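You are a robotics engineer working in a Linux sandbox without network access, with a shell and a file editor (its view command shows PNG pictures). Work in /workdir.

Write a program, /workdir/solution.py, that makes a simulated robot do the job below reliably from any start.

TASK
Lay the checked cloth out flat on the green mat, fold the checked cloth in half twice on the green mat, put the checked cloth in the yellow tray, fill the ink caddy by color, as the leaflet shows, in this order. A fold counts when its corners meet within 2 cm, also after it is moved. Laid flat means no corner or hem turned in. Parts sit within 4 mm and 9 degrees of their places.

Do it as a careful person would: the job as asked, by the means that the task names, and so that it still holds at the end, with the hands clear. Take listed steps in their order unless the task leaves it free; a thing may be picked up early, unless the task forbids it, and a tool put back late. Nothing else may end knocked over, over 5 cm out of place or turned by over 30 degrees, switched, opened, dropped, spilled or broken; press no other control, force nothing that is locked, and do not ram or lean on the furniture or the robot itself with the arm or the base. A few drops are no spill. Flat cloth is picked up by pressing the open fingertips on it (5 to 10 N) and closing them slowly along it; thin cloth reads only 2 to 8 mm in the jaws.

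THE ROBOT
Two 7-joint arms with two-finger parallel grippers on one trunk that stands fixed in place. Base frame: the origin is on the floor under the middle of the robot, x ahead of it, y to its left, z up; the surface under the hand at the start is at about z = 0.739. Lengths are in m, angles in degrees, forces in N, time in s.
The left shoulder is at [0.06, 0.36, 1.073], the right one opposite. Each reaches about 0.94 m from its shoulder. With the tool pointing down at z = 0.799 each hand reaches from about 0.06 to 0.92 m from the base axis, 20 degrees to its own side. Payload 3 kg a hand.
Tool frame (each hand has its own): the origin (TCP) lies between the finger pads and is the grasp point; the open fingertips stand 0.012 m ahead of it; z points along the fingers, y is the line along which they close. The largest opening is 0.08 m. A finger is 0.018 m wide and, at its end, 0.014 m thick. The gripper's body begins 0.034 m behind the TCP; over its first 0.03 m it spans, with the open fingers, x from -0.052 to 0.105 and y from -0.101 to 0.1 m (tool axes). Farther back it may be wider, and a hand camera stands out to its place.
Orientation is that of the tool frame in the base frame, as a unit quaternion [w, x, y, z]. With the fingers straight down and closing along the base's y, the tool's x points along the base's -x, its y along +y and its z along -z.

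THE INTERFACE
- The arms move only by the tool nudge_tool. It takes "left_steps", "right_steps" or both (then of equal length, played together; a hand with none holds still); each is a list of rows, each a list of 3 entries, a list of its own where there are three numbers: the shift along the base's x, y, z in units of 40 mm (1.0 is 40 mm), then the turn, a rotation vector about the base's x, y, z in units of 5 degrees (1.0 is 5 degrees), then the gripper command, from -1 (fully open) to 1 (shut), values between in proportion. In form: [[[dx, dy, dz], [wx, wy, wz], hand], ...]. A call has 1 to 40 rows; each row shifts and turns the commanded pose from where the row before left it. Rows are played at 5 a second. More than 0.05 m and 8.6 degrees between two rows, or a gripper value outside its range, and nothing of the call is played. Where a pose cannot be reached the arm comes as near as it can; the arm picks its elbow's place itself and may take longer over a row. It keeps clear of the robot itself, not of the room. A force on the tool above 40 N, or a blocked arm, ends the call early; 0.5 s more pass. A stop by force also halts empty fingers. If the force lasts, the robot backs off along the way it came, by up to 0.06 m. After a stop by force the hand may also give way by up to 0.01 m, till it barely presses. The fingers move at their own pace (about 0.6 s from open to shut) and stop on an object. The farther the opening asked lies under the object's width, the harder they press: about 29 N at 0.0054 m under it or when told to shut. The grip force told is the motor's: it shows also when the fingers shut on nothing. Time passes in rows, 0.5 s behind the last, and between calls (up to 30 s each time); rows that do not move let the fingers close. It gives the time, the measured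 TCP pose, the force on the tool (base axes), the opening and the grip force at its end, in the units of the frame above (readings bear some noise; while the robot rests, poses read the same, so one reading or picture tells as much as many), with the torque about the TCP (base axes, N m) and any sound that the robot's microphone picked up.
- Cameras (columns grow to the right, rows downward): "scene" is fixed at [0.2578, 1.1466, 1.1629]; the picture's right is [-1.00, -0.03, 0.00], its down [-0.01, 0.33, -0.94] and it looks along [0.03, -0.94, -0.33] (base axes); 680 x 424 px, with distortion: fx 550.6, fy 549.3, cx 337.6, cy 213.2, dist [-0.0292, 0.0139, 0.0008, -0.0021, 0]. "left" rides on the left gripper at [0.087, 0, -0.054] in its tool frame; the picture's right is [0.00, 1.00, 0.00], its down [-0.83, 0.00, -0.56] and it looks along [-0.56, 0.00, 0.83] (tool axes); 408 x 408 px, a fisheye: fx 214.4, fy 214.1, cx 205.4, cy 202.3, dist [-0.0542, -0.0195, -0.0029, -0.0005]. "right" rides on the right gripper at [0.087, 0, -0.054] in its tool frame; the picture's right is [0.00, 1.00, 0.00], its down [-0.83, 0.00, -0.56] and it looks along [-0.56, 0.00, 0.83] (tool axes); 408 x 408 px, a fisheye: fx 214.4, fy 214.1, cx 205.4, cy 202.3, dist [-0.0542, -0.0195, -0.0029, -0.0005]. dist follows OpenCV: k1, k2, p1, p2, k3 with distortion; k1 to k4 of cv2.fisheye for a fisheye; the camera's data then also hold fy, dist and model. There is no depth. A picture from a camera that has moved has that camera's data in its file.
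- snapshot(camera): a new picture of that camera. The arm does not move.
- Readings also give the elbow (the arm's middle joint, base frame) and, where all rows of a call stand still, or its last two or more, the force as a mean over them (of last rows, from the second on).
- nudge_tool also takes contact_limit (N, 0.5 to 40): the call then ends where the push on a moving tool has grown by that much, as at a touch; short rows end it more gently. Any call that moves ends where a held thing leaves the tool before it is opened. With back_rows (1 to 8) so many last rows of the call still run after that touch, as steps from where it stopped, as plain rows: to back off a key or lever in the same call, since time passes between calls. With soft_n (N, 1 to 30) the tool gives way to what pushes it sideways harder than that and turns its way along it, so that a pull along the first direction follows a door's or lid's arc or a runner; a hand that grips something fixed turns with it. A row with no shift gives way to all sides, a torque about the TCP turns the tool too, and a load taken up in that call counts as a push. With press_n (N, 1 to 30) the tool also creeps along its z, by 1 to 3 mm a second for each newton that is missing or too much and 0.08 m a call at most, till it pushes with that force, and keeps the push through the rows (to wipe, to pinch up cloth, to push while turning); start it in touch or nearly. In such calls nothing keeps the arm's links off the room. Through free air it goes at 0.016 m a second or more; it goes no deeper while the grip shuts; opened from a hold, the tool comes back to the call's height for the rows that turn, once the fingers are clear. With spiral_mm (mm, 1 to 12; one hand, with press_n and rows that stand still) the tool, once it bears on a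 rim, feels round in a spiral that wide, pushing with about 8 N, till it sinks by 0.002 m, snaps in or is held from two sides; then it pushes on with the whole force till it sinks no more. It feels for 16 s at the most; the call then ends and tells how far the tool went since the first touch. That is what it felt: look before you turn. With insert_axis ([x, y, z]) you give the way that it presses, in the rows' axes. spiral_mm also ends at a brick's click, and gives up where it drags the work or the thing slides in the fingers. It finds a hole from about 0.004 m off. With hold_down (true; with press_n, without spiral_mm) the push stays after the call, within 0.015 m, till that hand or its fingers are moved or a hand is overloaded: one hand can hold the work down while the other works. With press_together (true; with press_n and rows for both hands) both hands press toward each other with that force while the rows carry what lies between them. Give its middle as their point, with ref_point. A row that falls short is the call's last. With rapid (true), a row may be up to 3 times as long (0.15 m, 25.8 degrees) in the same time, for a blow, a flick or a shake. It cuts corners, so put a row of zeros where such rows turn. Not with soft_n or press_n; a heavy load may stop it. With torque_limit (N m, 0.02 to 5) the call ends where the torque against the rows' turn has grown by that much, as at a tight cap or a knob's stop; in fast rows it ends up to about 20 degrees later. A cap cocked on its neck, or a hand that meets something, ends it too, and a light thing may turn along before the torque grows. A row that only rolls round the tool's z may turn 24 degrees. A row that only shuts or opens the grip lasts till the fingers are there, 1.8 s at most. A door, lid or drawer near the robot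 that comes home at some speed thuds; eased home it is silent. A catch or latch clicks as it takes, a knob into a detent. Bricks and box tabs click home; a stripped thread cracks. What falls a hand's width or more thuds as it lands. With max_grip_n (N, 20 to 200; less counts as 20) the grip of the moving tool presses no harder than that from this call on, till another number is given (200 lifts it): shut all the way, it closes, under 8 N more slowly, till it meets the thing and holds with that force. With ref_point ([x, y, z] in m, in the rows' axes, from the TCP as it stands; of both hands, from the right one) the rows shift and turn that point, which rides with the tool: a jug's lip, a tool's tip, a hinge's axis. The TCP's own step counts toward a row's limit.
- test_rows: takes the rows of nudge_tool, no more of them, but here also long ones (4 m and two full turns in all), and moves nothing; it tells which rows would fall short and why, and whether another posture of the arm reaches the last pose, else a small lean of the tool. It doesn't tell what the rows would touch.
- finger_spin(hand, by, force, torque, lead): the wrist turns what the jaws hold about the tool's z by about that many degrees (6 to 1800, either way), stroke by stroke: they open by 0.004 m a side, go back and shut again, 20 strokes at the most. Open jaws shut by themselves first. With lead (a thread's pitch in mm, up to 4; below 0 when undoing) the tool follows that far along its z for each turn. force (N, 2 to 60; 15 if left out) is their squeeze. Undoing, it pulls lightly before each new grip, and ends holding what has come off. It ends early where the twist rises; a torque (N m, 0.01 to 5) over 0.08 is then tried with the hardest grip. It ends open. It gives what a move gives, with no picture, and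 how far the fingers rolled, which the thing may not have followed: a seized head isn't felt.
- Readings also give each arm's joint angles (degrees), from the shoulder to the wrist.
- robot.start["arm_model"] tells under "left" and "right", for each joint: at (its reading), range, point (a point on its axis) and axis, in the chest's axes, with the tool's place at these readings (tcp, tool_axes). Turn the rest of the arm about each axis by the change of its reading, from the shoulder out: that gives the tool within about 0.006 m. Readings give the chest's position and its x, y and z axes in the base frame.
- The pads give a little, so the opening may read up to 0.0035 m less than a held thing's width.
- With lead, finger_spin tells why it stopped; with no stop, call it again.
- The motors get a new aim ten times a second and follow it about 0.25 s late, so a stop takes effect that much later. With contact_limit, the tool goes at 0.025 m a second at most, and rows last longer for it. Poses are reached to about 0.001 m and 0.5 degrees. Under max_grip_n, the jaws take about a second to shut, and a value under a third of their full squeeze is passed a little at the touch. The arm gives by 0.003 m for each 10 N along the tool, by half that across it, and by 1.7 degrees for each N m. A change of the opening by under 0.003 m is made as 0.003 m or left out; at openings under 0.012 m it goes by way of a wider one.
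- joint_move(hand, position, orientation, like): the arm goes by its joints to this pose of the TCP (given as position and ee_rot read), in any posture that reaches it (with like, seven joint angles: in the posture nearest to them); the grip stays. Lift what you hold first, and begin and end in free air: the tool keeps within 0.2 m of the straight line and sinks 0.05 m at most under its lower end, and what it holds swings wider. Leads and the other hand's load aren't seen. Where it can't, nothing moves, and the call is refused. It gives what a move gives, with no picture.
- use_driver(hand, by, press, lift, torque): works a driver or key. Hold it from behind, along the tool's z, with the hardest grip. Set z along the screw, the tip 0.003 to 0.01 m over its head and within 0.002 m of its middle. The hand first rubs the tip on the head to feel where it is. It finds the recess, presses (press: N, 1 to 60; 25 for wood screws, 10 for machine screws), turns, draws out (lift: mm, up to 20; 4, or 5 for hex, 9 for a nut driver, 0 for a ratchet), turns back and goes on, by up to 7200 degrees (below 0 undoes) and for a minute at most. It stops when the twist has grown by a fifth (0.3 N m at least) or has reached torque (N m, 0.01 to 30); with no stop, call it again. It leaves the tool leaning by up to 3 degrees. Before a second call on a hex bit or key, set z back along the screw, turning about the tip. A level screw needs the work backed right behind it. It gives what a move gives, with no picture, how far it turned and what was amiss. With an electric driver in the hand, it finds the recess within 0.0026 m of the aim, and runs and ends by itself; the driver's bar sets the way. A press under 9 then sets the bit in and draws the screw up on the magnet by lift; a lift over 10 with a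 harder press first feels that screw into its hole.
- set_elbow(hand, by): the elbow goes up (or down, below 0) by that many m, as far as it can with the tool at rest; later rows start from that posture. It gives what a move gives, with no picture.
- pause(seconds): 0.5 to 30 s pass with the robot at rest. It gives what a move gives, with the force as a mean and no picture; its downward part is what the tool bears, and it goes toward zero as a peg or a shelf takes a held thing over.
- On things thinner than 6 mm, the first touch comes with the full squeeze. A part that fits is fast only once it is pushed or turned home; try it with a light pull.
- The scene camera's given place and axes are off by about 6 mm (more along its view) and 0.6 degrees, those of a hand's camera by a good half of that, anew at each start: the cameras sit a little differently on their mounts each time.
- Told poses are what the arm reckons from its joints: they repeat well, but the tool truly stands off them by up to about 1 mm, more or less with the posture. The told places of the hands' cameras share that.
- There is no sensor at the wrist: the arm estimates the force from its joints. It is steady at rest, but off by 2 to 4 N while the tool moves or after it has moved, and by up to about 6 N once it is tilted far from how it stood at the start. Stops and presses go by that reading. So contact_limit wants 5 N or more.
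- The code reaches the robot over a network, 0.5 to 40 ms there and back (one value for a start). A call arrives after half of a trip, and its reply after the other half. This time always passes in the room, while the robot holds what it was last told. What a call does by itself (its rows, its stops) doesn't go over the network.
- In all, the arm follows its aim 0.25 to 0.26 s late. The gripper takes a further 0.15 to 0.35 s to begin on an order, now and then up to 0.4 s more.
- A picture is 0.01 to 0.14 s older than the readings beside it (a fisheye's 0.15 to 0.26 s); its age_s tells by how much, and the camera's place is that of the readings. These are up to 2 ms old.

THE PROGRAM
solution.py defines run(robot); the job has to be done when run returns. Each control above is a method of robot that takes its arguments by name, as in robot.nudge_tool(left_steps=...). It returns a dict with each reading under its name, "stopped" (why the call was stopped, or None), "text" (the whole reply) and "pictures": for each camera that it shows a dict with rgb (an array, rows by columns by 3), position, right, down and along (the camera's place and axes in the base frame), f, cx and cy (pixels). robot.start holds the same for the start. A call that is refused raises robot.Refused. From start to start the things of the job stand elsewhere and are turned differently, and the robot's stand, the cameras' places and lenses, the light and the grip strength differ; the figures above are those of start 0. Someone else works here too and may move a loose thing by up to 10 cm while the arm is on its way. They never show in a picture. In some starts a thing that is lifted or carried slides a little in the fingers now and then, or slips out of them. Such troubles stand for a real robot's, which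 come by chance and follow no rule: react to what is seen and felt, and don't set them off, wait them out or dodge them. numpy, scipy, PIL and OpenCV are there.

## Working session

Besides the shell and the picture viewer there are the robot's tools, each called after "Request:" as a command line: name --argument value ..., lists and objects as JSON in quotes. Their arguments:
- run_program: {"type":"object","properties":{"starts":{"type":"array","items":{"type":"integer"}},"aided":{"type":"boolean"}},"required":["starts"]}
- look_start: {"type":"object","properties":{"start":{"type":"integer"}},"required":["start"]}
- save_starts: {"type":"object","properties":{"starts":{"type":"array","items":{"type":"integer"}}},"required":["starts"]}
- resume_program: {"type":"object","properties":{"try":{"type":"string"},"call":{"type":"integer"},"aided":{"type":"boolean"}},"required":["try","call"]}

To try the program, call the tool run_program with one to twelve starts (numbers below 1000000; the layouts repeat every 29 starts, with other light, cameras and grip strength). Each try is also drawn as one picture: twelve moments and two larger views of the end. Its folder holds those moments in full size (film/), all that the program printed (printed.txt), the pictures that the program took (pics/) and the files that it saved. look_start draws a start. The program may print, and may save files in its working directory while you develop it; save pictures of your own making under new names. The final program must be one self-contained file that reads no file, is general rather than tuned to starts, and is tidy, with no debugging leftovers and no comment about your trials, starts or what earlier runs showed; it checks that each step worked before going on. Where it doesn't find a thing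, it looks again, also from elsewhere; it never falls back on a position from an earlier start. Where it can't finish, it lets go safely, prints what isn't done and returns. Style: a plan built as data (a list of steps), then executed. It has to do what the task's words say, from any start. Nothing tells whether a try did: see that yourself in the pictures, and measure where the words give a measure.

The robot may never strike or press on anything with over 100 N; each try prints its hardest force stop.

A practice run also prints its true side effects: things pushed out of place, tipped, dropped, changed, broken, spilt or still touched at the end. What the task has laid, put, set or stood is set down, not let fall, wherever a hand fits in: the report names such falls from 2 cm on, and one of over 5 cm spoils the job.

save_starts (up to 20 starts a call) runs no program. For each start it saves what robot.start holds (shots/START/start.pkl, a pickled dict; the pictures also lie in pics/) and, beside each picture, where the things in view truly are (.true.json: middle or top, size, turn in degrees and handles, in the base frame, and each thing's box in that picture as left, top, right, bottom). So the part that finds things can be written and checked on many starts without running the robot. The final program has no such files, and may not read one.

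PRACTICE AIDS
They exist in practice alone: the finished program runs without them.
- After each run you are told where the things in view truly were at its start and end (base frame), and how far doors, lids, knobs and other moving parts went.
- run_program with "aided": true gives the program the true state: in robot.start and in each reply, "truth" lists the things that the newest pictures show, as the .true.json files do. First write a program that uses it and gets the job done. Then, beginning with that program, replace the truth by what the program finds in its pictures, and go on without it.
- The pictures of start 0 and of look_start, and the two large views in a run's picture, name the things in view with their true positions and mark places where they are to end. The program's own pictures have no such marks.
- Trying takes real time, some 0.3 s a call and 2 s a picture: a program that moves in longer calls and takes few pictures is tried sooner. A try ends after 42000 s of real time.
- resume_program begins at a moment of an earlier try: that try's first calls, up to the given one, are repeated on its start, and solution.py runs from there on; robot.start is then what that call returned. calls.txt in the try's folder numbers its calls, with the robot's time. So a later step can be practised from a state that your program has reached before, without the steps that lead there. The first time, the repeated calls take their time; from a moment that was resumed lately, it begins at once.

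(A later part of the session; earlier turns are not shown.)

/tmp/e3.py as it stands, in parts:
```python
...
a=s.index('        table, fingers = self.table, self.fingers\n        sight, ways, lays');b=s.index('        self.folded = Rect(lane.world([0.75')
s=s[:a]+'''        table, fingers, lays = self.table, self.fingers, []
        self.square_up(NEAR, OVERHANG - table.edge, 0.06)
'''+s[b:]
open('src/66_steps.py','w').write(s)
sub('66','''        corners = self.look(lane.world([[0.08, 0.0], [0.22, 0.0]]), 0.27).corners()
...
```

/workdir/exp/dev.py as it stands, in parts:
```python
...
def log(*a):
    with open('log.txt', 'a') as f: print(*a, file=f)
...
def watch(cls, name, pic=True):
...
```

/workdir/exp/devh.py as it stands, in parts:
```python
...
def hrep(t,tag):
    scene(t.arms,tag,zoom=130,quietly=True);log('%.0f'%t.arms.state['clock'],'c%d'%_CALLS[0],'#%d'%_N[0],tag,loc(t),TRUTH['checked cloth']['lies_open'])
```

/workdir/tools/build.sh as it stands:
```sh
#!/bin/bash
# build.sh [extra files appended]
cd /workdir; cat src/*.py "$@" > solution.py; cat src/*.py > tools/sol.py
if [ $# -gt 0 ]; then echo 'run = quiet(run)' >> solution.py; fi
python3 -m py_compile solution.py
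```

```bash
cd /workdir && cat src/40_table.py src/50_sight.py; sed -n 48,85p src/66_steps.py
```

```text
# ---------------------------------------------------------------- colours

def greenness(rgb):
    red, green, blue = np.moveaxis(rgb, -1, 0)
    return np.where(green > 0.95 * blue, (green - red) / (green + red + 12), 0.0)


def redness(rgb):
    red, green, blue = np.moveaxis(rgb, -1, 0)
    return (red - green - np.maximum(green - blue, 0)) / (red + green + 12)


def yellowness(rgb):
    red, green, blue = np.moveaxis(rgb, -1, 0)
    return (np.minimum(red, green) - blue - 0.5 * np.abs(red - green)) / (green + blue + 12)


def blueness(rgb):
    red, green, blue = np.moveaxis(rgb, -1, 0)
    return np.where(blue > green, (blue - red) / (blue + red + 12), 0.0)


def without_cast(rgb, bare_table):
    """The colours rescaled so that the bare table, which covers much of the given mask, is grey."""
    samples = rgb[bare_table]
    if len(samples) < 30:
        return rgb
    paleness = samples.min(1)
    pale = samples[paleness >= np.percentile(paleness, 60)]
    unclipped = pale[pale.max(1) < 250]
    white = np.median(unclipped if len(unclipped) > 0.2 * len(pale) else pale, 0) + 1
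    return rgb * (white.mean() / white)


# ---------------------------------------------------------------- table and mat

MAT_SIZE = np.array([0.37, 0.41])
MAT_THICKNESS = 0.002
LEAFLET_SLOPE = 1.7


def rough_mat(pictures):
    """The mat's place from its green, or None where too little of it shows."""
    grid = Grid(Rect(np.array([0.62, 0.0]), np.array([1.0, 2.0]), 0.0), 0.005)
    green, other = np.zeros(grid.shape, bool), np.zeros(grid.shape, bool)
    for picture in pictures:
        rgb, seen = picture.colours(at(grid.xy, ROUGH_TABLE_Z))
        green |= seen & (greenness(rgb) > 0.15)
        other |= seen & ~grid.closed(redness(rgb) > 0.2, 0.02)
    patches = grid.patches(grid.opened(green, 0.01), 0.4 * MAT_SIZE.prod())
    if not patches:
        return None
    votes = cv2.GaussianBlur(np.where(patches[0], 1.0, -1.0 * other), (0, 0), 1.0)
    spots = Grid(Rect(np.zeros(2), MAT_SIZE, 0.0), 0.005).xy
    box = Rect.around(grid.xy[patches[0]]).seen_along(0)

    def placed(v):
        return Rect(box.centre + v[:2] / 100, MAT_SIZE, box.yaw + v[2])

    return placed(minimize(lambda v: -grid.read(votes, placed(v).world(spots)).mean(), np.zeros(3),
                           method="Nelder-Mead", options={"initial_simplex": np.vstack([np.zeros(3), np.eye(3)])}).x)


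def mat_edge_pixels(picture):
    """Where the mat's green meets the bare table, to a fraction of a pixel."""
    rgb = cv2.GaussianBlur(picture.rgb, (0, 0), 0.8)
    green = ndimage.binary_opening(greenness(rgb) > 0.13, iterations=2)
    spoilt = ndimage.binary_dilation((redness(rgb) > 0.2) | (picture.clear == 0), iterations=7)
    rim = np.argwhere(green & ~ndimage.binary_erosion(green) & ~spoilt)
    outward = -np.stack(np.gradient(ndimage.gaussian_filter(green * 1.0, 2.5)), -1)[tuple(rim.T)]
    outward /= np.maximum(np.linalg.norm(outward, axis=1, keepdims=True), 1e-9)
    steps = np.linspace(-3.5, 4.5, 17)
    profile = ndimage.map_coordinates(rgb[..., 0], (rim + steps[:, None, None] * outward).T, order=1)
    dark, light = profile[:, :1], profile[:, -1:]
    rise = np.clip((profile - dark) / np.maximum(light - dark, 1), 0, 1)
    edge = rim + outward * (steps[-1] + 0.25 - 0.5 * rise.sum(1, keepdims=True))
    return edge[light[:, 0] > 1.8 * dark[:, 0], ::-1]


class Table:
    """Knows where the mat lies and how high, and brings the hands and their cameras about over it."""

    def __init__(self, arms):
        self.arms = arms
        self.mat = self.edge = None
        self.mat_z = ROUGH_TABLE_Z + MAT_THICKNESS

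    @property
    def z(self):
        return self.mat_z - MAT_THICKNESS

    def shortfall(self, hand, spots, r):
        """How much reach the hand lacks to work at all the spots with this orientation."""
        poses = [on_tips(xy, self.mat_z + height, r) for xy in spots for height in (0.0, 0.1)]
        return max(0.018 - self.arms.reserve(hand, *poses), 0.0)

    def leaning(self, hand, spots, yaw, lean=0.0):
        """The orientation along yaw, as near to the given lean as lets the hand work at all the spots."""
        leans = sorted(range(-40, 23, 2), key=lambda other: abs(other - lean))
        return min((facing(yaw, other) for other in leans), key=lambda r: self.shortfall(hand, spots, r))

    def stance(self, spots, yaws, hands=HANDS):
        """The best hand for work at the spots, and its orientation at each: along one of the yaws or against it."""
        def strain(option):
            hand, rs = option
            twist = max(abs(self.arms.twist(hand, on_tips(xy, self.z, r))) for xy, r in zip(spots, rs))
            return (max(200 * self.shortfall(hand, [xy], r) + 8 * (1 + r.apply(UP)[2]) for xy, r in zip(spots, rs))
                    + (twist / 150) ** 2 + abs(self.arms.distance(hand, np.mean(spots, 0)) - 0.5))

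        return min(((hand, [self.leaning(hand, [xy], yaw + flip) for xy in spots])
                    for hand, yaw, flip in product(hands, yaws, (0, 180))), key=strain)

    def rest_pose(self, hand, clear_of):
        """A place for an idle hand, up and well to its own side of the given point."""
        aside = np.clip(SIDE[hand] * clear_of[1] + 0.42, 0.30, 0.85)
        xy = np.array([0.38, SIDE[hand] * aside])
        return Pose(at(xy, self.z + 0.27), facing(self.arms.bearing(hand, xy)))

    def make_room(self, hand, xy):
        """Takes the other hand out of the way of work at xy, unless it holds something."""
        other = OTHER[hand]
        now, rest = self.arms.pose(other), self.rest_pose(other, xy)
        if self.arms.asked_opening[other] and SIDE[other] * (rest.p[1] - now.p[1]) > 0.07:
            self.travel({other: rest})

    def withdraw(self):
        self.travel({hand: self.rest_pose(hand, self.mat.centre) for hand in HANDS}, FULL_OPENING, clearance=0.15)

    def hands_clear(self):
        return all(self.arms.pose(hand).p[2] > self.z + 0.15 for hand in HANDS)

    def travel(self, goals, opening=None, clearance=0.11, speed=0.24):
        """Takes hands to their goals, keeping that high over the table on the way."""
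        def lifted(pose):
            return pose.raised(max(0.0, self.z + clearance - pose.p[2]))

        arms = self.arms
        if any(arms.pose(hand).p[2] < self.z + clearance - 0.01 for hand in goals):
            arms.move({hand: lifted(arms.pose(hand)) for hand in goals}, speed, within=0.01)
        for hand, goal in goals.items():
            if arms.asked_opening[hand] and arms.is_wound_up(hand, self.way_to(hand, lifted(goal))):
                self.unwind(hand)
            for pose in self.way_to(hand, lifted(goal))[:-1]:
                arms.move({hand: pose}, speed, within=0.02)
        arms.move({hand: lifted(pose) for hand, pose in goals.items()}, speed, opening, within=0.008)
        if any(pose.p[2] < self.z + clearance for pose in goals.values()):
            arms.move(goals, min(speed, 0.15))

    def unwind(self, hand):
        ahead = Pose(at(self.arms.shoulder[hand][:2] + [0.44, 0.0], self.z + 0.3), facing(0))
        self.make_room(hand, ahead.p)
        self.arms.glide({hand: Pose(ahead.p, self.arms.pose(hand).r)})
        self.arms.unwind(hand, ahead)

    def way_to(self, hand, goal):
        """The poses that lead to the goal. If the straight way is out of reach, the hand turns at an easy distance."""
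        arms, start = self.arms, self.arms.pose(hand)
        if arms.reserve(hand, *(arms.between(hand, start, goal, share) for share in np.linspace(0.1, 0.9, 9))) >= 0:
            return [goal]
        easy = arms.shoulder[hand][:2] + 0.55 * heading(arms.bearing(hand, (start.p + goal.p) / 2))
        return [Pose(at(easy, max(start.p[2], goal.p[2])), r) for r in (start.r, goal.r)] + [goal]

    def short_of_leaflet(self, pose):
        """The pose, drawn back as far as it takes to keep the gripper off the leaflet, which leans behind the mat."""
        x, y = self.mat.local(pose.body).T
        excess = (x - MAT_SIZE[0] / 2 - (pose.body[:, 2] - self.z) / LEAFLET_SLOPE).max() + 0.02
        return pose.shifted(at(self.mat.axes[0], 0) * -excess) if excess > 0 and y.min() < 0.19 else pose

    def look_from(self, hand, pose):
        pose = self.arms.within_reach(hand, self.short_of_leaflet(pose))
        self.make_room(hand, pose.p)
        self.travel({hand: pose}, FULL_OPENING if self.arms.asked_opening[hand] else 0.0)
        return self.arms.picture(hand)

    def look_at(self, hand, xy, height, yaw=None, lean=-12.0):
        """A picture of the spot xy from about that height."""
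        yaw = self.arms.bearing(hand, xy) if yaw is None else yaw
        eye = at(xy - heading(yaw) * 0.05 * height, self.z + height)
        poses = [Pose(eye - r.apply(CAMERA), r) for r in (facing(yaw, lean + more) for more in (0, 7, 14))]
        return self.look_from(hand, max(poses, key=lambda pose: min(self.arms.reserve(hand, pose), 0.02)))

    def nearer_hand(self, xy):
        return min(HANDS, key=lambda hand: abs(self.arms.distance(hand, xy) - 0.45))

    def find_mat(self):
        arms = self.arms
        pictures = [arms.picture(hand) for hand in HANDS]
        for aside in (0.22, 0.6, None):
            self.mat = rough_mat(pictures)
            if self.mat is not None:
                return
            if aside is not None:
                self.travel({h: Pose(np.array([0.45, aside * SIDE[h], 1.15]), facing(0)) for h in HANDS})
                pictures += [arms.picture(hand) for hand in HANDS]
        raise Trouble("the green mat is not to be seen")

    def survey(self):
        """Finds the mat, feels its height, and learns from its edges how the cameras sit on the hands."""
        self.find_mat()
        feeler = self.nearer_hand(self.mat.centre)
        views = {}
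        for hand in (OTHER[feeler], feeler):
            bearing = self.arms.bearing(hand, self.mat.centre)
            views[hand] = [self.look_at(hand, self.mat.centre, height, bearing + swing * SIDE[hand], lean)
                           for height, swing, lean in ((0.24, 50, -20), (0.32, 0, -10), (0.18, -30, 5),
                                                       (0.22, -100, -15))]
        self.fit_cameras(views, height_felt=False)
        self.feel_mat(feeler, views[feeler])
        self.fit_cameras(views, height_felt=True)
        self.find_edge()

    def find_edge(self):
        """Finds how far before the mat's middle the table ends."""
        spot = self.mat.world([-MAT_SIZE[0] / 2, 0.0])
        band = Grid(Rect(spot - self.mat.axes[0] * 0.045, np.array([0.08, 0.36]), self.mat.yaw), 0.001)
        rgb, seen = plan_view([self.look_at(self.nearer_hand(spot), spot, 0.22, self.mat.yaw)], band, self.z)
        rise = np.percentile(np.gradient(rgb.min(-1), axis=0) * seen, 65, axis=1)
        self.edge = self.mat.local(band.xy[ndimage.gaussian_filter1d(rise, 1.0).argmax(), 0])[0]

    def feel_mat(self, hand, pictures):
        grid = Grid(self.mat, 0.005)
        rgb, _ = plan_view(pictures, grid, self.mat_z)
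        room = ndimage.distance_transform_edt(np.pad(grid.closed(greenness(rgb) > 0.12, 0.005), 1))[1:-1, 1:-1]
        spot = grid.world(np.unravel_index(room.argmax(), room.shape))
        pose = Pose(at(spot, self.mat_z + FINGERTIP), facing(self.arms.pose(hand).yaw))
        self.travel({hand: pose.raised(0.018)}, opening=0.02)
        if not self.arms.touch_down(hand, pose.raised(-0.02)):
            raise Trouble("the mat is not where it was seen")
        self.mat_z = self.arms.pose(hand).p[2] - FINGERTIP
        self.arms.lift([hand], 0.1)

    def fit_cameras(self, views, height_felt):
        edges = {hand: [mat_edge_pixels(picture) for picture in views[hand]] for hand in HANDS}

        def unpack(v):
            mat = Rect(self.mat.centre + v[:2] * 0.01, MAT_SIZE + v[4] * 0.001, self.mat.yaw + v[2])
            z = self.mat_z + (0.0 if height_felt else v[3] * 0.01)
            return mat, z, dict(zip(HANDS, v[5:].reshape(2, 6) * MOUNT_SPREAD))

        def misses(v):
            mat, z, mounts = unpack(v)
            out = []
            for hand in HANDS:
                for picture, pixels in zip(views[hand], edges[hand]):
                    picture.remount(mounts[hand])
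                    points = picture.on_level(pixels, z)
                    pixel_size = ((points - picture.eye) ** 2).sum(1) / (picture.eye[2] - z) / picture.focal[0]
                    out.append(mat.inset(points) / pixel_size)
            return np.concatenate(out)

        v = np.zeros(17)
        for gate, scale in ((15.0, 2.0), (2.0, 0.4)):
            near = np.abs(misses(v)) < gate
            if near.sum() < 600:
                raise Trouble("the mat's edges are not to be made out")
            v = least_squares(lambda v: np.r_[misses(v)[near], 0.3 * v], v, loss="soft_l1", f_scale=scale).x
        self.mat, self.mat_z, self.arms.mount = unpack(v)


# ---------------------------------------------------------------- seeing the cloth and the tray

CLOTH_SIDE = 0.302
CLOTH_THICKNESS = 0.0011
CHECK_PERIOD = CLOTH_SIDE / 12
FAR, NEAR = 1, -1
TRAY_SIDE = 0.195
TRAY_RIM = 0.028
TRAY_FLOOR = 0.004


def table_view(table, pictures, z, cell):
    """The mat and the table to its left in the plan view, in true colours: grid, colours and what is in view."""
    mat = table.mat
    grid = Grid(Rect(mat.world([0.125, 0.22]), np.array([0.65, 0.96]), mat.yaw), cell)
    rgb, seen = plan_view(pictures, grid, z)
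    return grid, without_cast(rgb, seen & (mat.inset(grid.xy) < -0.01)), seen


def tray_in(table, picture):
    """The tray's rim, fitted to those of its edges that nothing covers; None where too little of it shows."""
    grid, rgb, seen = table_view(table, [picture], table.z + TRAY_RIM, 0.002)
    patches = grid.patches(grid.opened(grid.closed(seen & (yellowness(rgb) > 0.1), 0.004), 0.004), 0.3 * TRAY_SIDE ** 2)
    if not patches:
        return None
    outline = grid.outline(patches[0])
    covered = grid.grown(~seen, 0.006) | grid.grown(grid.opened(redness(rgb) > 0.2, 0.002), 0.022)
    edges = outline[grid.read(covered, outline) < 0.5]
    box = Rect.around(outline)

    def placed(v):
        return Rect(box.centre + v[:2] / 1000, np.full(2, TRAY_SIDE), box.yaw + v[2])

    def misses(v):
        return 1000 * np.r_[placed(v).inset(edges), np.minimum(placed(v).inset(outline), 0)]

    tray = placed(least_squares(misses, np.zeros(3), loss="soft_l1").x)
    return tray if np.sum(np.abs(tray.inset(edges)) < 0.005) * grid.cell > 1.5 * TRAY_SIDE else None


class Sight:
    """The cloth as the pictures show it in the plan view."""

    def __init__(self, table, pictures, height=0.002):
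        grid, rgb, seen = table_view(table, pictures, table.mat_z + height, 0.0015)
        self.grid = grid
        yellow = grid.opened(seen & (yellowness(rgb) > 0.1), 0.006)
        laundry = grid.opened(seen & (blueness(rgb) > 0.1) & (table.mat.inset(grid.xy) < -0.005), 0.004)
        laundry = ndimage.binary_fill_holes(laundry)
        self.red = red = np.where(seen, redness(rgb), 0.0)
        checks = grid.opened(red > 0.2, 0.002)
        checked = grid.closed((red > 0.07) & grid.grown(checks, 0.012), 0.014)
        inset = table.mat.inset(grid.xy)
        mask = seen & (greenness(rgb) < 0.1) & (checked | (inset > 0.005)) & ~yellow & ~laundry
        patches = grid.patches(grid.opened(mask, 0.003) & grid.grown(checks, 0.03), 0.003)
        if not patches:
            raise Trouble("the cloth is not to be seen")
        self.mask = ndimage.binary_fill_holes(patches[0])
        self.area = grid.area(self.mask)
        self.middle = grid.xy[self.mask].mean(0)
        self.outline = grid.outline(self.mask)
        self.edges = self.outline[grid.read(grid.grown(seen, -0.005), self.outline) > 0.5]
        self.at_laundry = self.outline[grid.read(grid.grown(laundry, 0.01), self.outline) > 0.5]
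        self.rect = Rect.along(self.outline).seen_along(table.mat.yaw)

    def extent(self, frame, aside):
        """Where the cloth begins and ends along the frame's first axis, that far aside of it."""
        local = frame.local(self.outline)
        band = local[np.abs(local[:, 1] - aside) < 0.012, 0]
        if not (np.any(band < 0) and np.any(band > 0)):
            raise Trouble("the cloth does not lie as it should")
        return np.median(band[band < 0]), np.median(band[band > 0])

    def halfway(self, frame, aside):
        """The place along the frame's first axis that has as many checks before it as behind it."""
        begin, end = self.extent(frame, aside)
        band = Grid(Rect(frame.world([(begin + end) / 2, aside]), np.array([end - begin - 0.004, CHECK_PERIOD]),
                         frame.yaw), 0.001)
        stripes = self.grid.read(self.red, band.xy).mean(1)
        along = frame.local(band.xy[:, 0])[:, 0]
        wave = (stripes - ndimage.gaussian_filter1d(stripes, 20)) * np.exp(-2j * np.pi * along / CHECK_PERIOD)
        phase = np.unwrap(np.angle(ndimage.gaussian_filter1d(wave, 14, mode="constant")))
        count = along / CHECK_PERIOD + phase / (2 * np.pi)
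        stripe_edge = np.round(count[0] + count[-1] - 0.5) / 2 + 0.25
        return np.interp(stripe_edge, count, along)

    def corners(self):
        """The outline's outermost points towards the corners of its rectangle."""
        outward = np.sign(self.rect.local(self.rect.corners()))
        return self.outline[(self.rect.local(self.outline) @ outward.T).argmax(0)]

    def hem_corners(self, end):
        """The left and the right corner at the FAR or the NEAR end."""
        return self.corners()[[0, 3] if end == FAR else [1, 2]]

    def hem(self, end):
        """A frame between the two corners at that end, its first axis pointing away from the robot."""
        left, right = self.hem_corners(end)
        return Rect((left + right) / 2, self.rect.size, angle_of(left - right) - 90)

    def corner_gaps(self):
        """How far the cloth stays from each corner of its rectangle."""
        return cKDTree(self.outline).query(self.rect.corners())[0]

    def follow(self, frame, outline):
        """Where a frame has gone, judged by a part of the outline that was seen with it before."""
        local, edges = frame.local(outline), cKDTree(self.edges)

        def moved(v):
            return Rect(frame.centre + v[:2] / 1000, frame.size, frame.yaw + v[2] / 2)

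        def misses(v):
            return np.r_[edges.query(moved(v).world(local))[0] * 1000, 0.1 * v]

        v = np.zeros(3)
        for scale in (6.0, 1.5):
            v = least_squares(misses, v, loss="cauchy", f_scale=scale).x
        return moved(v)


        return self.lies_on_mat(self.look_at_folded(), CLOTH_SIDE / 2, 0.014, 0.019)

    def is_stowed(self):
        self.find_tray()
        sight = self.look([self.tray.centre], 0.22, 0.008)
        return self.tray.inset(sight.outline).min() > -0.01 and sight.rect.size.max() < CLOTH_SIDE / 2 + 0.03

    def look_at_folded(self):
        """Finds the folded cloth anew. Its frame runs along the first fold and has that on its left."""
        spots = [[-0.1, 0.0], [0.1, 0.0]] if self.folded.size[0] > 0.2 else [[0.0, 0.0]]
        sight = self.look(self.folded.world(spots), 0.22, 0.005)
        self.folded = sight.rect.seen_along(self.folded.yaw)
        return sight

    def push_over_step(self, sight):
        """Pushes the spread cloth's leading hem onto the mat; aslant, so that it climbs the mat's edge."""
        table, mat = self.table, self.table.mat
        near, far = sight.corners()[2:]
        hem = Rect(far, sight.rect.size, angle_of(far - near))
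        yaw = hem.yaw if mat.inset(far) > 0.003 else mat.yaw + 14
        frames = [hem, Rect(far, hem.size, yaw), Rect(far - mat.axes[1] * (0.028 - mat.inset(far)), hem.size, yaw)]
        short_of_mat = max(0.043 + 0.18 * np.sin(np.radians(yaw - mat.yaw)), 0.08)
        spots = [frame.world([-0.13, short_of_mat]) for frame in frames]
        hand, rs = table.stance(spots, [hem.yaw + 90])
        table.make_room(hand, spots[-1])
        self.fingers.slide({hand: [on_tips(xy, table.z, turn(UP, frame.yaw - hem.yaw) * r)
                                   for xy, frame, r in zip(spots, frames, rs)]}, 0.07, squeeze=0.005)

    def draw_onto_mat(self, sight):
        """Slides the spread cloth by its leading corner past the tray and onto the mat, as far as one hand reaches."""
        table, mat, hem = self.table, self.table.mat, sight.hem(FAR)
        inward = np.array([-0.016, 0.007])
        start = mat.local(sight.corners()[3] + inward @ hem.axes)
        goal = HOME + inward + np.array([0.5, -0.5]) * CLOTH_SIDE - [0.06, 0.0]
        bend = np.array([min(start[0], goal[0] - 0.05), min(start[1], goal[1] + 0.03)])
        spots = mat.world([*np.linspace(start, bend, 4), goal])
        skews = max(wrap(hem.yaw - mat.yaw), 0) * np.array([1.0, 0.7, 0.4, 0.1, 0.1])
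        for count in range(len(spots), 1, -1):
```

```bash
cd /workdir && cat exp/dev.py exp/devc.py exp/devh.py exp/e47.py; cat tools/fs.sh; ls -lt exp/*.py | head -8; nproc
```

```text
# ---- development hooks
import pickle, os, time, sys, traceback
_T0 = time.time(); _N = [0]; TRUTH = {}
np.set_printoptions(precision=4, suppress=True, linewidth=200)
def log(*a):
    with open('log.txt', 'a') as f: print(*a, file=f)
_picture = Arms.picture
def _pic(self, hand):
    o = self.robot.snapshot(camera=hand)
    for t in o.get('truth') or []: TRUTH.setdefault(t['name'], {}).update(t)
    p = Picture(o["pictures"][hand], self.pose(hand), self.opening(hand), self.mount[hand])
    names = [f.name for f in traceback.extract_stack()[:-1] if f.filename == __file__ or 'solution' in f.filename]
    names = [n for n in names if n not in ('run', 'look_at', 'look_from', '<listcomp>', '<lambda>', '_w')]
    _N[0] += 1; p.number = _N[0]
    pickle.dump(dict(o, tool=(p.tool.p, p.tool.r.as_quat()), opening=p.opening, mount=self.mount[hand], clock=self.state['clock'], table=getattr(self, 'tab', None) and self.tab.mat and (self.tab.mat.centre, self.tab.mat.size, self.tab.mat.yaw, self.tab.mat_z)),
                open('snap%03d_%s_%s.pkl' % (_N[0], hand[0], '.'.join(names[-2:])), 'wb'))
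    return p
Arms.picture = _pic
_play = Arms.play
def _pl(self, tracks, **k):
    s = _play(self, tracks, **k)
    extra = [l for l in self.state['text'].split('\n') if not l.startswith(('stops so far', 'left_', 'right_', 'chest', 'clock', 'left joints', 'right joints'))]
    with open('moves.txt', 'a') as f:
        print('%.1f' % self.state['clock'], '%.0f' % (time.time() - _T0), '.'.join(x.name for x in traceback.extract_stack()[-5:-1]), k, *[(h, len(t), t[-1][0].p, self.pose(h).p, '%.1f' % self.pose(h).gap(t[-1][0])[1], self.opening(h), self.state[h + '_gripper_force'], self.state[h + '_contact_force'], self.state[h + '_joint angles']) for h, t in tracks.items()], extra, file=f)
    if extra and 'as much as was asked' not in extra[0] and not ('press_n' in k and 'left the tool' in extra[0]): log('   !! %.1f' % self.state['clock'], '.'.join(x.name for x in traceback.extract_stack()[-4:-1]), ' | '.join(extra)[:110])
    return s
Arms.play = _pl
_tinit = Table.__init__
def _ti(self, arms): _tinit(self, arms); arms.tab = self
Table.__init__ = _ti
_survey = Table.survey
def _sv(self):
    key = '/workdir/exp/cal_%s.pkl' % os.getcwd().split('start')[-1]
    if self.arms.robot.start.get('clock', 1) > 0:
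        c, s, y, self.mat_z, self.arms.mount = pickle.load(open(key, 'rb')); self.mat = Rect(c, s, y); self.edge = -0.2045
        self.arms.asked_opening = {h: self.arms.opening(h) if self.arms.state[h + '_gripper_force'] < 2 else 0 for h in HANDS}
        return
    _survey(self)
    pickle.dump((self.mat.centre, self.mat.size, self.mat.yaw, self.mat_z, self.arms.mount), open(key, 'wb'))
    log('survey', self.mat, '%.4f' % self.mat_z, self.arms.mount, TRUTH.get('green mat'))
Table.survey = _sv
def true_cloth():
    return np.array(TRUTH['checked cloth']['own_corners']) if 'checked cloth' in TRUTH else None
def mm(v): return str((np.asarray(v) * 1000).round().astype(int).tolist()).replace(' ', '')
def variant():
    k = int(open('/workdir/exp/k').read()); open('/workdir/exp/k', 'w').write(str(k + 1)); return k
def scene(a, tag='', focus=None, zoom=70, quietly=False):
    o = a.robot.snapshot(camera='scene')
    for t in o.get('truth') or []: TRUTH.setdefault(t['name'], {}).update(t)
    _N[0] += 1
    c = TRUTH.get('checked cloth')
    if focus is None and c: focus = np.array(c['centre']) + [0, 0, 0.02]
    pickle.dump(dict(o, focus=focus, zoom=zoom), open('snap%03d_s_%s.pkl' % (_N[0], tag), 'wb'))
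    if c and tag and not quietly: log('  #%d %s' % (_N[0], tag), (true_cloth() * 1000).round().astype(int).tolist(), 'top', c['top_z'], 'open', c['lies_open'])
    return true_cloth()
def quiet(f):
    def _w(robot):
        try: f(robot)
        except Exception as e:
            open('crash.txt', 'w').write(traceback.format_exc()); print('CRASH', repr(e), [(x.name, x.lineno) for x in traceback.extract_tb(e.__traceback__)[-4:]])
    return _w
def fold_report():
    c = true_cloth() * 1000
    m, t = TRUTH['green mat'], TRUTH.get('yellow tray')
    ref = t if t and np.linalg.norm(c.mean(0)[:2] / 1000 - (t.get('centre') or t['top'])[:2]) < 0.14 else m
    c = np.c_[Rect(np.zeros(2), 0, wrap(ref['yaw'], 90)).local(c), c[:, 2]]
    D = np.linalg.norm(c[:, None] - c, axis=-1); P = np.linalg.norm((c[:, None] - c)[..., :2], axis=-1)
    if D.max() < 90: return 'ALL4 %.0f ' % D.max() + mm((c[[2, 3, 0]] - c[1]) / 1000) + ' x%.0f' % c[0, 0]
    for pairs in (((0, 1), (3, 2)), ((0, 3), (1, 2))):
        if max(D[p] for p in pairs) < 90: return 'HALF ' + mm([(c[i] - c[j]) / 1000 for i, j in pairs])
    return 'sides ' + str([int(D[i, i - 1]) for i in range(4)])
def watch(cls, name, pic=True):
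    f = getattr(cls, name)
    def _w(self, *a, **k):
        try: return f(self, *a, **k)
        finally:
            ar = self.arms
            aided = 'truth' in ar.robot.start
            if aided: scene(ar, name, quietly=True)
            log('%.0f' % ar.state['clock'], 'c%d' % _CALLS[0], '#%d' % _N[0], name, *[round(ar.opening(h) * 1000, 1) for h in HANDS if 0 < ar.opening(h) < 0.012], *([fold_report(), 'top %.0f' % (1000 * (TRUTH['checked cloth']['top_z'] - ar.tab.mat_z)), TRUTH['checked cloth']['lies_open']] if aided else []))
    setattr(cls, name, _w)
_CALLS = [0]
_ainit = Arms.__init__
class _Counted:
    def __init__(s, r): s._r = r
    def __getattr__(s, n):
        v = getattr(s._r, n)
        if n in ('start', 'Refused'): return v
        _CALLS[0] += 1; return v
def _ai(self, robot): _ainit(self, _Counted(robot))
Arms.__init__ = _ai
_sinit = Sight.__init__
def _si(self, table, pictures, *a, **k):
    _sinit(self, table, pictures, *a, **k); r = self.rect
    log('   sight', [p.number for p in pictures], 'at', mm(table.mat.local(r.centre)), 'size', mm(r.size), 'yaw %.1f' % (r.yaw - table.mat.yaw), 'area %.2f' % (self.area / CLOTH_SIDE ** 2), 'gaps', mm(self.corner_gaps()))
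Sight.__init__ = _si
_follow = Sight.follow
def _fo(self, frame, outline):
    m = _follow(self, frame, outline); log('   follow', mm(frame.local(m.world([0.15, 0])) - [0.15, 0]), '%.1f' % (m.yaw - frame.yaw)); return m
Sight.follow = _fo
WATCH = ('pinch', 'lay_over', 'pat', 'slide', 'let_go')
for _n in WATCH: watch(Fingers, _n)
watch(Fingers, 'take_overhang')
START = int(os.getcwd().split('start')[-1])
def closeup(t, xy, yaw, hand=None, h=0.022):
    a = t.arms; r = facing(yaw, 22)
    pose = on_tips(np.asarray(xy)[:2] + 0.005 * heading(yaw), t.mat_z + h, r)
    hand = hand or max(HANDS, key=lambda k: min(a.reserve(k, pose), 0.05) + 0.001 * SIDE[k])
    if a.reserve(hand, pose) < 0.01: return
    t.make_room(hand, xy); t.travel({hand: pose}, FULL_OPENING); a.picture(hand)
PRESS=8
_ch=Cloth.choose_hold
def _c(self,*a):
    r=_ch(self,*a);log('   hold',r[0].hand,r[0].yaw,r[0].lean,'%.2f'%r[1],r[2]);return r
Cloth.choose_hold=_c
_to=Fingers.take_overhang
def _t(self,hold,*a):
    try: return _to(self,hold,*a)
    finally: self.arms.picture(hold.hand);log('   tilt %.0f'%np.degrees(np.arccos(-self.arms.pose(hold.hand).r.apply(UP)[2])))
Fingers.take_overhang=_t
def rep(a,tag):
    scene(a,tag,quietly=True);log('%.0f'%a.state['clock'],'c%d'%_CALLS[0],'#%d'%_N[0],tag,fold_report(),'top %.0f'%(1000*(TRUTH['checked cloth']['top_z']-a.tab.mat_z)))
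def d_press(t,f,xy,yaw,force,rows=10,opening=0.0,floor=None,to=None,hands=HANDS):
    a=t.arms; floor=t.mat_z if floor is None else floor
    hand,rs=t.stance([xy]+([to] if to is not None else []),[yaw],hands); r=rs[0]
    t.make_room(hand,xy)
    p={hand:on_tips(xy,floor,r)}
    f.hover(p,opening);f.land(p)
    s=a.pose(hand); d=at(to-xy,0) if to is not None else np.zeros(3)
    a.play({hand:[(Pose(s.p+d*k,r),opening) for k in np.r_[0,np.linspace(0,1,rows)]]},press_n=force,insert_axis=[0,0,-1])
    rep(a,'  down')
    a.lift([hand],0.04)
class _S:
    def smooth(self, start, end, floor, hands=HANDS):
        """Smooths the cloth from start to end, in strokes of one finger while the other holds it down."""
        ahead, length = unit(end - start), np.linalg.norm(end - start) - FINGER_THICKNESS
        strokes = int(np.ceil(length / FULL_OPENING))
        stride = length / strokes
        spots = [start + ahead * (FINGER_THICKNESS / 2 + stride * k) for k in range(strokes)]
        hand, rs = self.table.stance([xy + ahead * stride / 4 for xy in spots], [angle_of(ahead) + 90], hands)
        self.table.make_room(hand, min(start, end, key=lambda xy: SIDE[hand] * xy[1]))
        for xy, r in zip(spots, rs):
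            pose = {hand: on_tips(xy, floor, r)}
            self.hover(pose, 0.002, 0.09 if xy is spots[0] else 0.0)
            self.land(pose)
            self.arms.play({hand: [(self.arms.pose(hand).shifted(at(ahead, 0) * opening / 2), opening)
                                   for opening in np.linspace(0.01, stride, 9)]}, press_n=PRESS, insert_axis=[0, 0, -1])
            self.arms.lift([hand], self.HOVER)

Fingers.smooth=_S.smooth
def loc(t):
    c=true_cloth();return mm(np.c_[t.mat.local(c),c[:,2]-t.mat_z])
def hrep(t,tag):
    scene(t.arms,tag,zoom=130,quietly=True);log('%.0f'%t.arms.state['clock'],'c%d'%_CALLS[0],'#%d'%_N[0],tag,loc(t),TRUTH['checked cloth']['lies_open'])
_print=print
def print(*a,**k):
    if 'file' in k: return _print(*a,**k)
    log('>>',*a)
    if not a[0].startswith('Done'): _print(*a)
for _n in ('fold_again','stow'): watch(Cloth,_n)
#!/bin/bash
cd /workdir; for d in runs/$1*; do echo "${d#runs/}: $(grep -E "pat HALF|fold_again|stow|>> (Tr|Not)" $d/log.txt | grep -v '!!' | head -${2:-8} | sed -E 's/^[0-9]+ c[0-9]+ #[0-9]+ //; s/ALL4 //; s/ 0\.[0-9]+$//;s/pat HALF/H/;s/fold_again/Q/;s/stow/T/;s/ x[0-9-]+//;s/\],\[/ /g;s/\[\[/(/;s/\]\]/)/' | cut -c1-70 | paste -sd'|')"; done
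-rw-r--r-- 1 agent agent 1922 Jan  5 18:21 exp/e91.py
-rw-r--r-- 1 agent agent 1434 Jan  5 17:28 exp/e90.py
-rw-r--r-- 1 agent agent   37 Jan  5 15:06 exp/e89.py
-rw-r--r-- 1 agent agent  454 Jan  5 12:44 exp/e88.py
-rw-r--r-- 1 agent agent 6731 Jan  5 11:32 exp/dev.py
-rw-r--r-- 1 agent agent  925 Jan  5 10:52 exp/e87.py
-rw-r--r-- 1 agent agent 2396 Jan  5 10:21 exp/e85.py
-rw-r--r-- 1 agent agent  183 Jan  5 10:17 exp/e86.py
2
```

```bash
cd /workdir && cat exp/devp.py | head -30; cat > exp/h0.py <<'EOF'
_print=print
def print(*a,**k):
    if 'file' in k: return _print(*a,**k)
    log('>>',*a)
    if not a[0].startswith('Done'): _print(*a)
for _n in ('fold_again','stow'): watch(Cloth,_n)
def hwatch(cls,name):
    f=getattr(cls,name)
    def _w(self,*a,**k):
        try: return f(self,*a,**k)
        finally: hrep(self.table,name)
    setattr(cls,name,_w)
hwatch(Fingers,'comb');hwatch(Cloth,'square_up')
_mp=make_plan
def make_plan(robot):
    p=_mp(robot);return p[:5]+p[6:]
EOF
tools/build.sh exp/dev.py exp/devc.py exp/devh.py exp/h0.py
```

```text
# ---- parts hooks
def _tp(part):
    t = TRUTH.get(part.name.replace('refill', 'ink refill').replace('cube', 'ink cube'))
    return t
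def _err(part):
    t = _tp(part)
    return (mm(part.pose.p - t['centre']) + (' tilt %d/%d' % (part.tilt, t['tilt']) if t['tilt'] + part.tilt > 3 else '')) if t and part.pose else '-' if part.pose else 'NONE'
def after(cls, name, f):
    g = getattr(cls, name)
    def _w(self, *a, **k):
        r = g(self, *a, **k); f(self, r, *a); return r
    setattr(cls, name, _w)
_LM = [None]
_bm = best_match
def best_match(*a):
    _LM[0] = _bm(*a); return _LM[0]
_SH = [0]
after(View, 'fit_caddy', lambda s, r, *a: _SH.__setitem__(0, r[1]))
after(Caddy, 'fit_camera', lambda s, r: log('mount', (s.arms.mount[s.hand] * 1000).round(1)))
after(Caddy, 'find', lambda s, r: log('%.0f c%d caddy' % (s.arms.state['clock'], _CALLS[0]), mm(s.table.mat.local(s.rect.centre)), '%.2f' % _SH[0]))
after(Caddy, 'find_parts', lambda s, r: log('%.0f c%d #%d parts' % (s.arms.state['clock'], _CALLS[0], _N[0]), *[_err(p) for p in s.loose()]))
after(Caddy, 'confirm_loose', lambda s, r, p, v, k: (k < 0.5 or not r) and log('%.0f c%d #%d' % (s.arms.state['clock'], _CALLS[0], _N[0]), p.name, r, _err(p), '%.2f %.2f' % (_LM[0].paint, _LM[0].outline), 'yaw %.0f lean %.0f' % (s.arms.pose(s.hand).yaw, np.degrees(np.arcsin(-s.arms.pose(s.hand).r.apply([1, 0, 0])[2])))))
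after(Caddy, 'confirm_seated', lambda s, r, p, v: log('    seated', p.name, r, '%.2f' % (max(w.ring_contrast(s.seat_of(p).raised(0.0105).p) for w in v) if p.kind.square else _LM[0].outline), 'cad %.2f' % _SH[0]))
after(Filler, 'set_down', lambda s, r, *a: log('    set down'))
def _lean(r): return np.degrees(np.arcsin(-r.apply([1,0,0])[2]))
after(Filler, 'next_transfer', lambda s, t: (t.spot is not None or t.slack < 0.01) and log('  T', t.part.name, 'w%d s%d' % (t.width * 1000, t.slack * 1000), 'yaw %d lean %d -> %d %d' % (t.pick.yaw, _lean(t.pick.r), Pose(0, t.r).yaw, _lean(t.r)), 'strain %.1f' % t.strain, t.spot is not None and mm(s.table.mat.local(t.spot))))
```

Request:
run_program --starts '[410,421,33,44]' --aided true

```text
start 410: the program ran to its end; ended at 501 s after 290 calls; force stops 0; side effects: none; picture: runs/185_start410/film.png
truly, at the start (base frame, m): checked cloth middle [0.459, 0.283, 0.761], its own corners [[0.43, 0.4, 0.743], [0.415, 0.201, 0.745], [0.528, 0.315, 0.743], [0.445, 0.331, 0.752]], 25% lying open; green mat top [0.61, -0.038, 0.744], turned -83.0 degrees; yellow tray top [0.729, 0.317, 0.746], turned -102.0 degrees; pink ink cube middle [0.5, -0.355, 0.753], turned -6.0 degrees; pink dauber middle [0.592, -0.385, 0.768], turned -74.0 degrees; pink ink refill middle [0.61, -0.32, 0.772], turned -174.0 degrees; yellow ink cube middle [0.474, -0.425, 0.753], turned 15.0 degrees; yellow dauber middle [0.569, -0.329, 0.768], turned -80.0 degrees; yellow ink refill middle [0.499, -0.478, 0.772], turned 162.0 degrees; blue ink cube middle [0.558, -0.269, 0.753], turned 104.0 degrees; blue dauber middle [0.641, -0.384, 0.768], turned 95.0 degrees; blue ink refill middle [0.518, -0.402, 0.772], turned 6.0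 degrees; oak ink caddy middle [0.744, -0.349, 0.753], turned -83.0 degrees; yellow tray middle [0.729, 0.317, 0.756], turned -102.0 degrees; ink caddy leaflet middle [0.929, -0.032, 0.875], turned -89.0 degrees
truly, at the end (base frame, m): checked cloth middle [0.732, 0.319, 0.755], its own corners [[0.646, 0.265, 0.748], [0.652, 0.27, 0.754], [0.648, 0.274, 0.755], [0.655, 0.264, 0.748]], 24% lying open; green mat top [0.61, -0.038, 0.744], turned -83.0 degrees; yellow tray top [0.729, 0.317, 0.746], turned -102.0 degrees; pink ink cube middle [0.5, -0.355, 0.753], turned -6.0 degrees; pink dauber middle [0.592, -0.385, 0.768], turned -74.0 degrees; pink ink refill middle [0.61, -0.32, 0.772], turned -174.0 degrees; yellow ink cube middle [0.474, -0.425, 0.753], turned 15.0 degrees; yellow dauber middle [0.569, -0.329, 0.768], turned -80.0 degrees; yellow ink refill middle [0.499, -0.478, 0.772], turned 162.0 degrees; blue ink cube middle [0.558, -0.269, 0.753], turned 104.0 degrees; blue dauber middle [0.641, -0.384, 0.768], turned 95.0 degrees; blue ink refill middle [0.518, -0.402, 0.772], turned 6.0 degrees; folded blue baby t-shirt middle [0.537, 0.552, 0.771]; folded blue baby t-shirt middle [0.532, 0.546, 0.752]; yellow tray middle [0.729, 0.317, 0.756], turned -102.0 degrees

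start 421: the program ran to its end; ended at 1275 s after 749 calls; force stops 0; side effects: none; picture: runs/185_start421/film.png
truly, at the start (base frame, m): checked cloth middle [0.547, 0.201, 0.765], its own corners [[0.527, 0.331, 0.75], [0.519, 0.13, 0.749], [0.642, 0.208, 0.747], [0.578, 0.262, 0.747]], 26% lying open; green mat top [0.688, -0.1, 0.749], turned -86.0 degrees; yellow tray top [0.824, 0.239, 0.751], turned -95.0 degrees; pink ink cube middle [0.557, -0.442, 0.757], turned 174.0 degrees; pink dauber middle [0.677, -0.5, 0.773], turned -111.0 degrees; pink ink refill middle [0.663, -0.362, 0.777], turned -86.0 degrees; yellow ink cube middle [0.575, -0.513, 0.757], turned -66.0 degrees; yellow dauber middle [0.609, -0.378, 0.773], turned -64.0 degrees; yellow ink refill middle [0.675, -0.407, 0.777], turned -60.0 degrees; blue ink cube middle [0.546, -0.364, 0.757], turned -92.0 degrees; blue dauber middle [0.627, -0.434, 0.773], turned -62.0 degrees; blue ink refill middle [0.638, -0.322, 0.777], turned -125.0 degrees; yellow tray middle [0.824, 0.239, 0.761], turned -95.0 degrees; folded blue baby t-shirt middle [0.645, 0.493, 0.775]; folded blue baby t-shirt middle [0.64, 0.486, 0.756]
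truly, at the end (base frame, m): checked cloth middle [0.69, -0.064, 0.751], its own corners [[0.846, -0.211, 0.75], [0.826, 0.089, 0.749], [0.553, 0.009, 0.749], [0.546, -0.203, 0.749]], 88% lying open; green mat top [0.688, -0.1, 0.749], turned -86.0 degrees; yellow tray top [0.824, 0.239, 0.751], turned -95.0 degrees; pink ink cube middle [0.557, -0.442, 0.757], turned 174.0 degrees; pink dauber middle [0.677, -0.5, 0.773], turned -111.0 degrees; pink ink refill middle [0.663, -0.362, 0.777], turned -86.0 degrees; yellow ink cube middle [0.575, -0.513, 0.757], turned -66.0 degrees; yellow dauber middle [0.609, -0.378, 0.773], turned -64.0 degrees; yellow ink refill middle [0.675, -0.407, 0.777], turned -60.0 degrees; blue ink cube middle [0.546, -0.364, 0.757], turned -92.0 degrees; blue dauber middle [0.627, -0.434, 0.773], turned -62.0 degrees; blue ink refill middle [0.638, -0.322, 0.777], turned -125.0 degrees; folded blue baby t-shirt middle [0.645, 0.493, 0.775]; folded blue baby t-shirt middle [0.64, 0.486, 0.756]
Trouble: the cloth does not open out
Trouble: the cloth does not open out
Not done: lay the cloth out flat on the mat
Not done: fold the cloth in half
Not done: fold the cloth in half again
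Not done: put the cloth in the tray

start 33: the program ran to its end; ended at 536 s after 304 calls; force stops 0; side effects: none; picture: runs/185_start33/film.png
truly, at the start (base frame, m): checked cloth middle [0.459, 0.283, 0.761], its own corners [[0.43, 0.4, 0.743], [0.415, 0.201, 0.745], [0.528, 0.315, 0.743], [0.445, 0.331, 0.752]], 25% lying open; green mat top [0.61, -0.038, 0.744], turned -83.0 degrees; yellow tray top [0.729, 0.317, 0.746], turned -102.0 degrees; pink ink cube middle [0.5, -0.355, 0.753], turned -6.0 degrees; pink dauber middle [0.592, -0.385, 0.768], turned -74.0 degrees; pink ink refill middle [0.61, -0.32, 0.772], turned -174.0 degrees; yellow ink cube middle [0.474, -0.425, 0.753], turned 15.0 degrees; yellow dauber middle [0.569, -0.329, 0.768], turned -80.0 degrees; yellow ink refill middle [0.499, -0.478, 0.772], turned 162.0 degrees; blue ink cube middle [0.558, -0.269, 0.753], turned 104.0 degrees; blue dauber middle [0.641, -0.384, 0.768], turned 95.0 degrees; blue ink refill middle [0.518, -0.402, 0.772], turned 6.0 degrees; oak ink caddy middle [0.744, -0.349, 0.753], turned -83.0 degrees; yellow tray middle [0.729, 0.317, 0.756], turned -102.0 degrees; ink caddy leaflet middle [0.929, -0.032, 0.875], turned -89.0 degrees
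truly, at the end (base frame, m): checked cloth middle [0.738, 0.319, 0.757], its own corners [[0.643, 0.262, 0.752], [0.652, 0.265, 0.758], [0.649, 0.279, 0.762], [0.771, 0.386, 0.755]], 20% lying open; green mat top [0.61, -0.038, 0.744], turned -83.0 degrees; yellow tray top [0.729, 0.317, 0.746], turned -102.0 degrees; pink ink cube middle [0.5, -0.355, 0.753], turned -6.0 degrees; pink dauber middle [0.592, -0.385, 0.768], turned -74.0 degrees; pink ink refill middle [0.61, -0.32, 0.772], turned -174.0 degrees; yellow ink cube middle [0.474, -0.425, 0.753], turned 15.0 degrees; yellow dauber middle [0.569, -0.329, 0.768], turned -80.0 degrees; yellow ink refill middle [0.499, -0.478, 0.772], turned 162.0 degrees; blue ink cube middle [0.558, -0.269, 0.753], turned 104.0 degrees; blue dauber middle [0.641, -0.384, 0.768], turned 95.0 degrees; blue ink refill middle [0.518, -0.402, 0.772], turned 6.0 degrees; folded blue baby t-shirt middle [0.537, 0.552, 0.771]; folded blue baby t-shirt middle [0.532, 0.546, 0.752]; yellow tray middle [0.729, 0.317, 0.756], turned -102.0 degrees

start 44: the program ran to its end; ended at 557 s after 325 calls; force stops 0; side effects: none; picture: runs/185_start44/film.png
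truly, at the start (base frame, m): checked cloth middle [0.547, 0.201, 0.765], its own corners [[0.527, 0.331, 0.75], [0.519, 0.13, 0.749], [0.642, 0.207, 0.747], [0.578, 0.262, 0.747]], 26% lying open; green mat top [0.688, -0.1, 0.749], turned -86.0 degrees; yellow tray top [0.824, 0.239, 0.751], turned -95.0 degrees; pink ink cube middle [0.557, -0.442, 0.757], turned 174.0 degrees; pink dauber middle [0.677, -0.501, 0.773], turned -111.0 degrees; pink ink refill middle [0.663, -0.362, 0.777], turned -86.0 degrees; yellow ink cube middle [0.575, -0.513, 0.757], turned -66.0 degrees; yellow dauber middle [0.609, -0.378, 0.773], turned -64.0 degrees; yellow ink refill middle [0.675, -0.407, 0.777], turned -60.0 degrees; blue ink cube middle [0.546, -0.364, 0.757], turned -92.0 degrees; blue dauber middle [0.627, -0.434, 0.773], turned -62.0 degrees; blue ink refill middle [0.638, -0.322, 0.777], turned -125.0 degrees; yellow tray middle [0.824, 0.239, 0.761], turned -95.0 degrees; folded blue baby t-shirt middle [0.645, 0.493, 0.775]; folded blue baby t-shirt middle [0.64, 0.486, 0.756]; oak ink caddy middle [0.806, -0.418, 0.758], turned -86.0 degrees
truly, at the end (base frame, m): checked cloth middle [0.825, 0.235, 0.758], its own corners [[0.75, 0.172, 0.751], [0.76, 0.175, 0.753], [0.751, 0.182, 0.755], [0.743, 0.191, 0.756]], 23% lying open; green mat top [0.688, -0.1, 0.749], turned -86.0 degrees; yellow tray top [0.824, 0.239, 0.751], turned -95.0 degrees; pink ink cube middle [0.557, -0.442, 0.757], turned 174.0 degrees; pink dauber middle [0.677, -0.501, 0.773], turned -111.0 degrees; pink ink refill middle [0.663, -0.362, 0.777], turned -86.0 degrees; yellow ink cube middle [0.575, -0.513, 0.757], turned -66.0 degrees; yellow dauber middle [0.609, -0.378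, 0.773], turned -64.0 degrees; yellow ink refill middle [0.675, -0.407, 0.777], turned -60.0 degrees; blue ink cube middle [0.546, -0.364, 0.757], turned -92.0 degrees; blue dauber middle [0.627, -0.434, 0.773], turned -62.0 degrees; blue ink refill middle [0.638, -0.322, 0.777], turned -125.0 degrees; folded blue baby t-shirt middle [0.645, 0.493, 0.775]; folded blue baby t-shirt middle [0.64, 0.486, 0.756]
```

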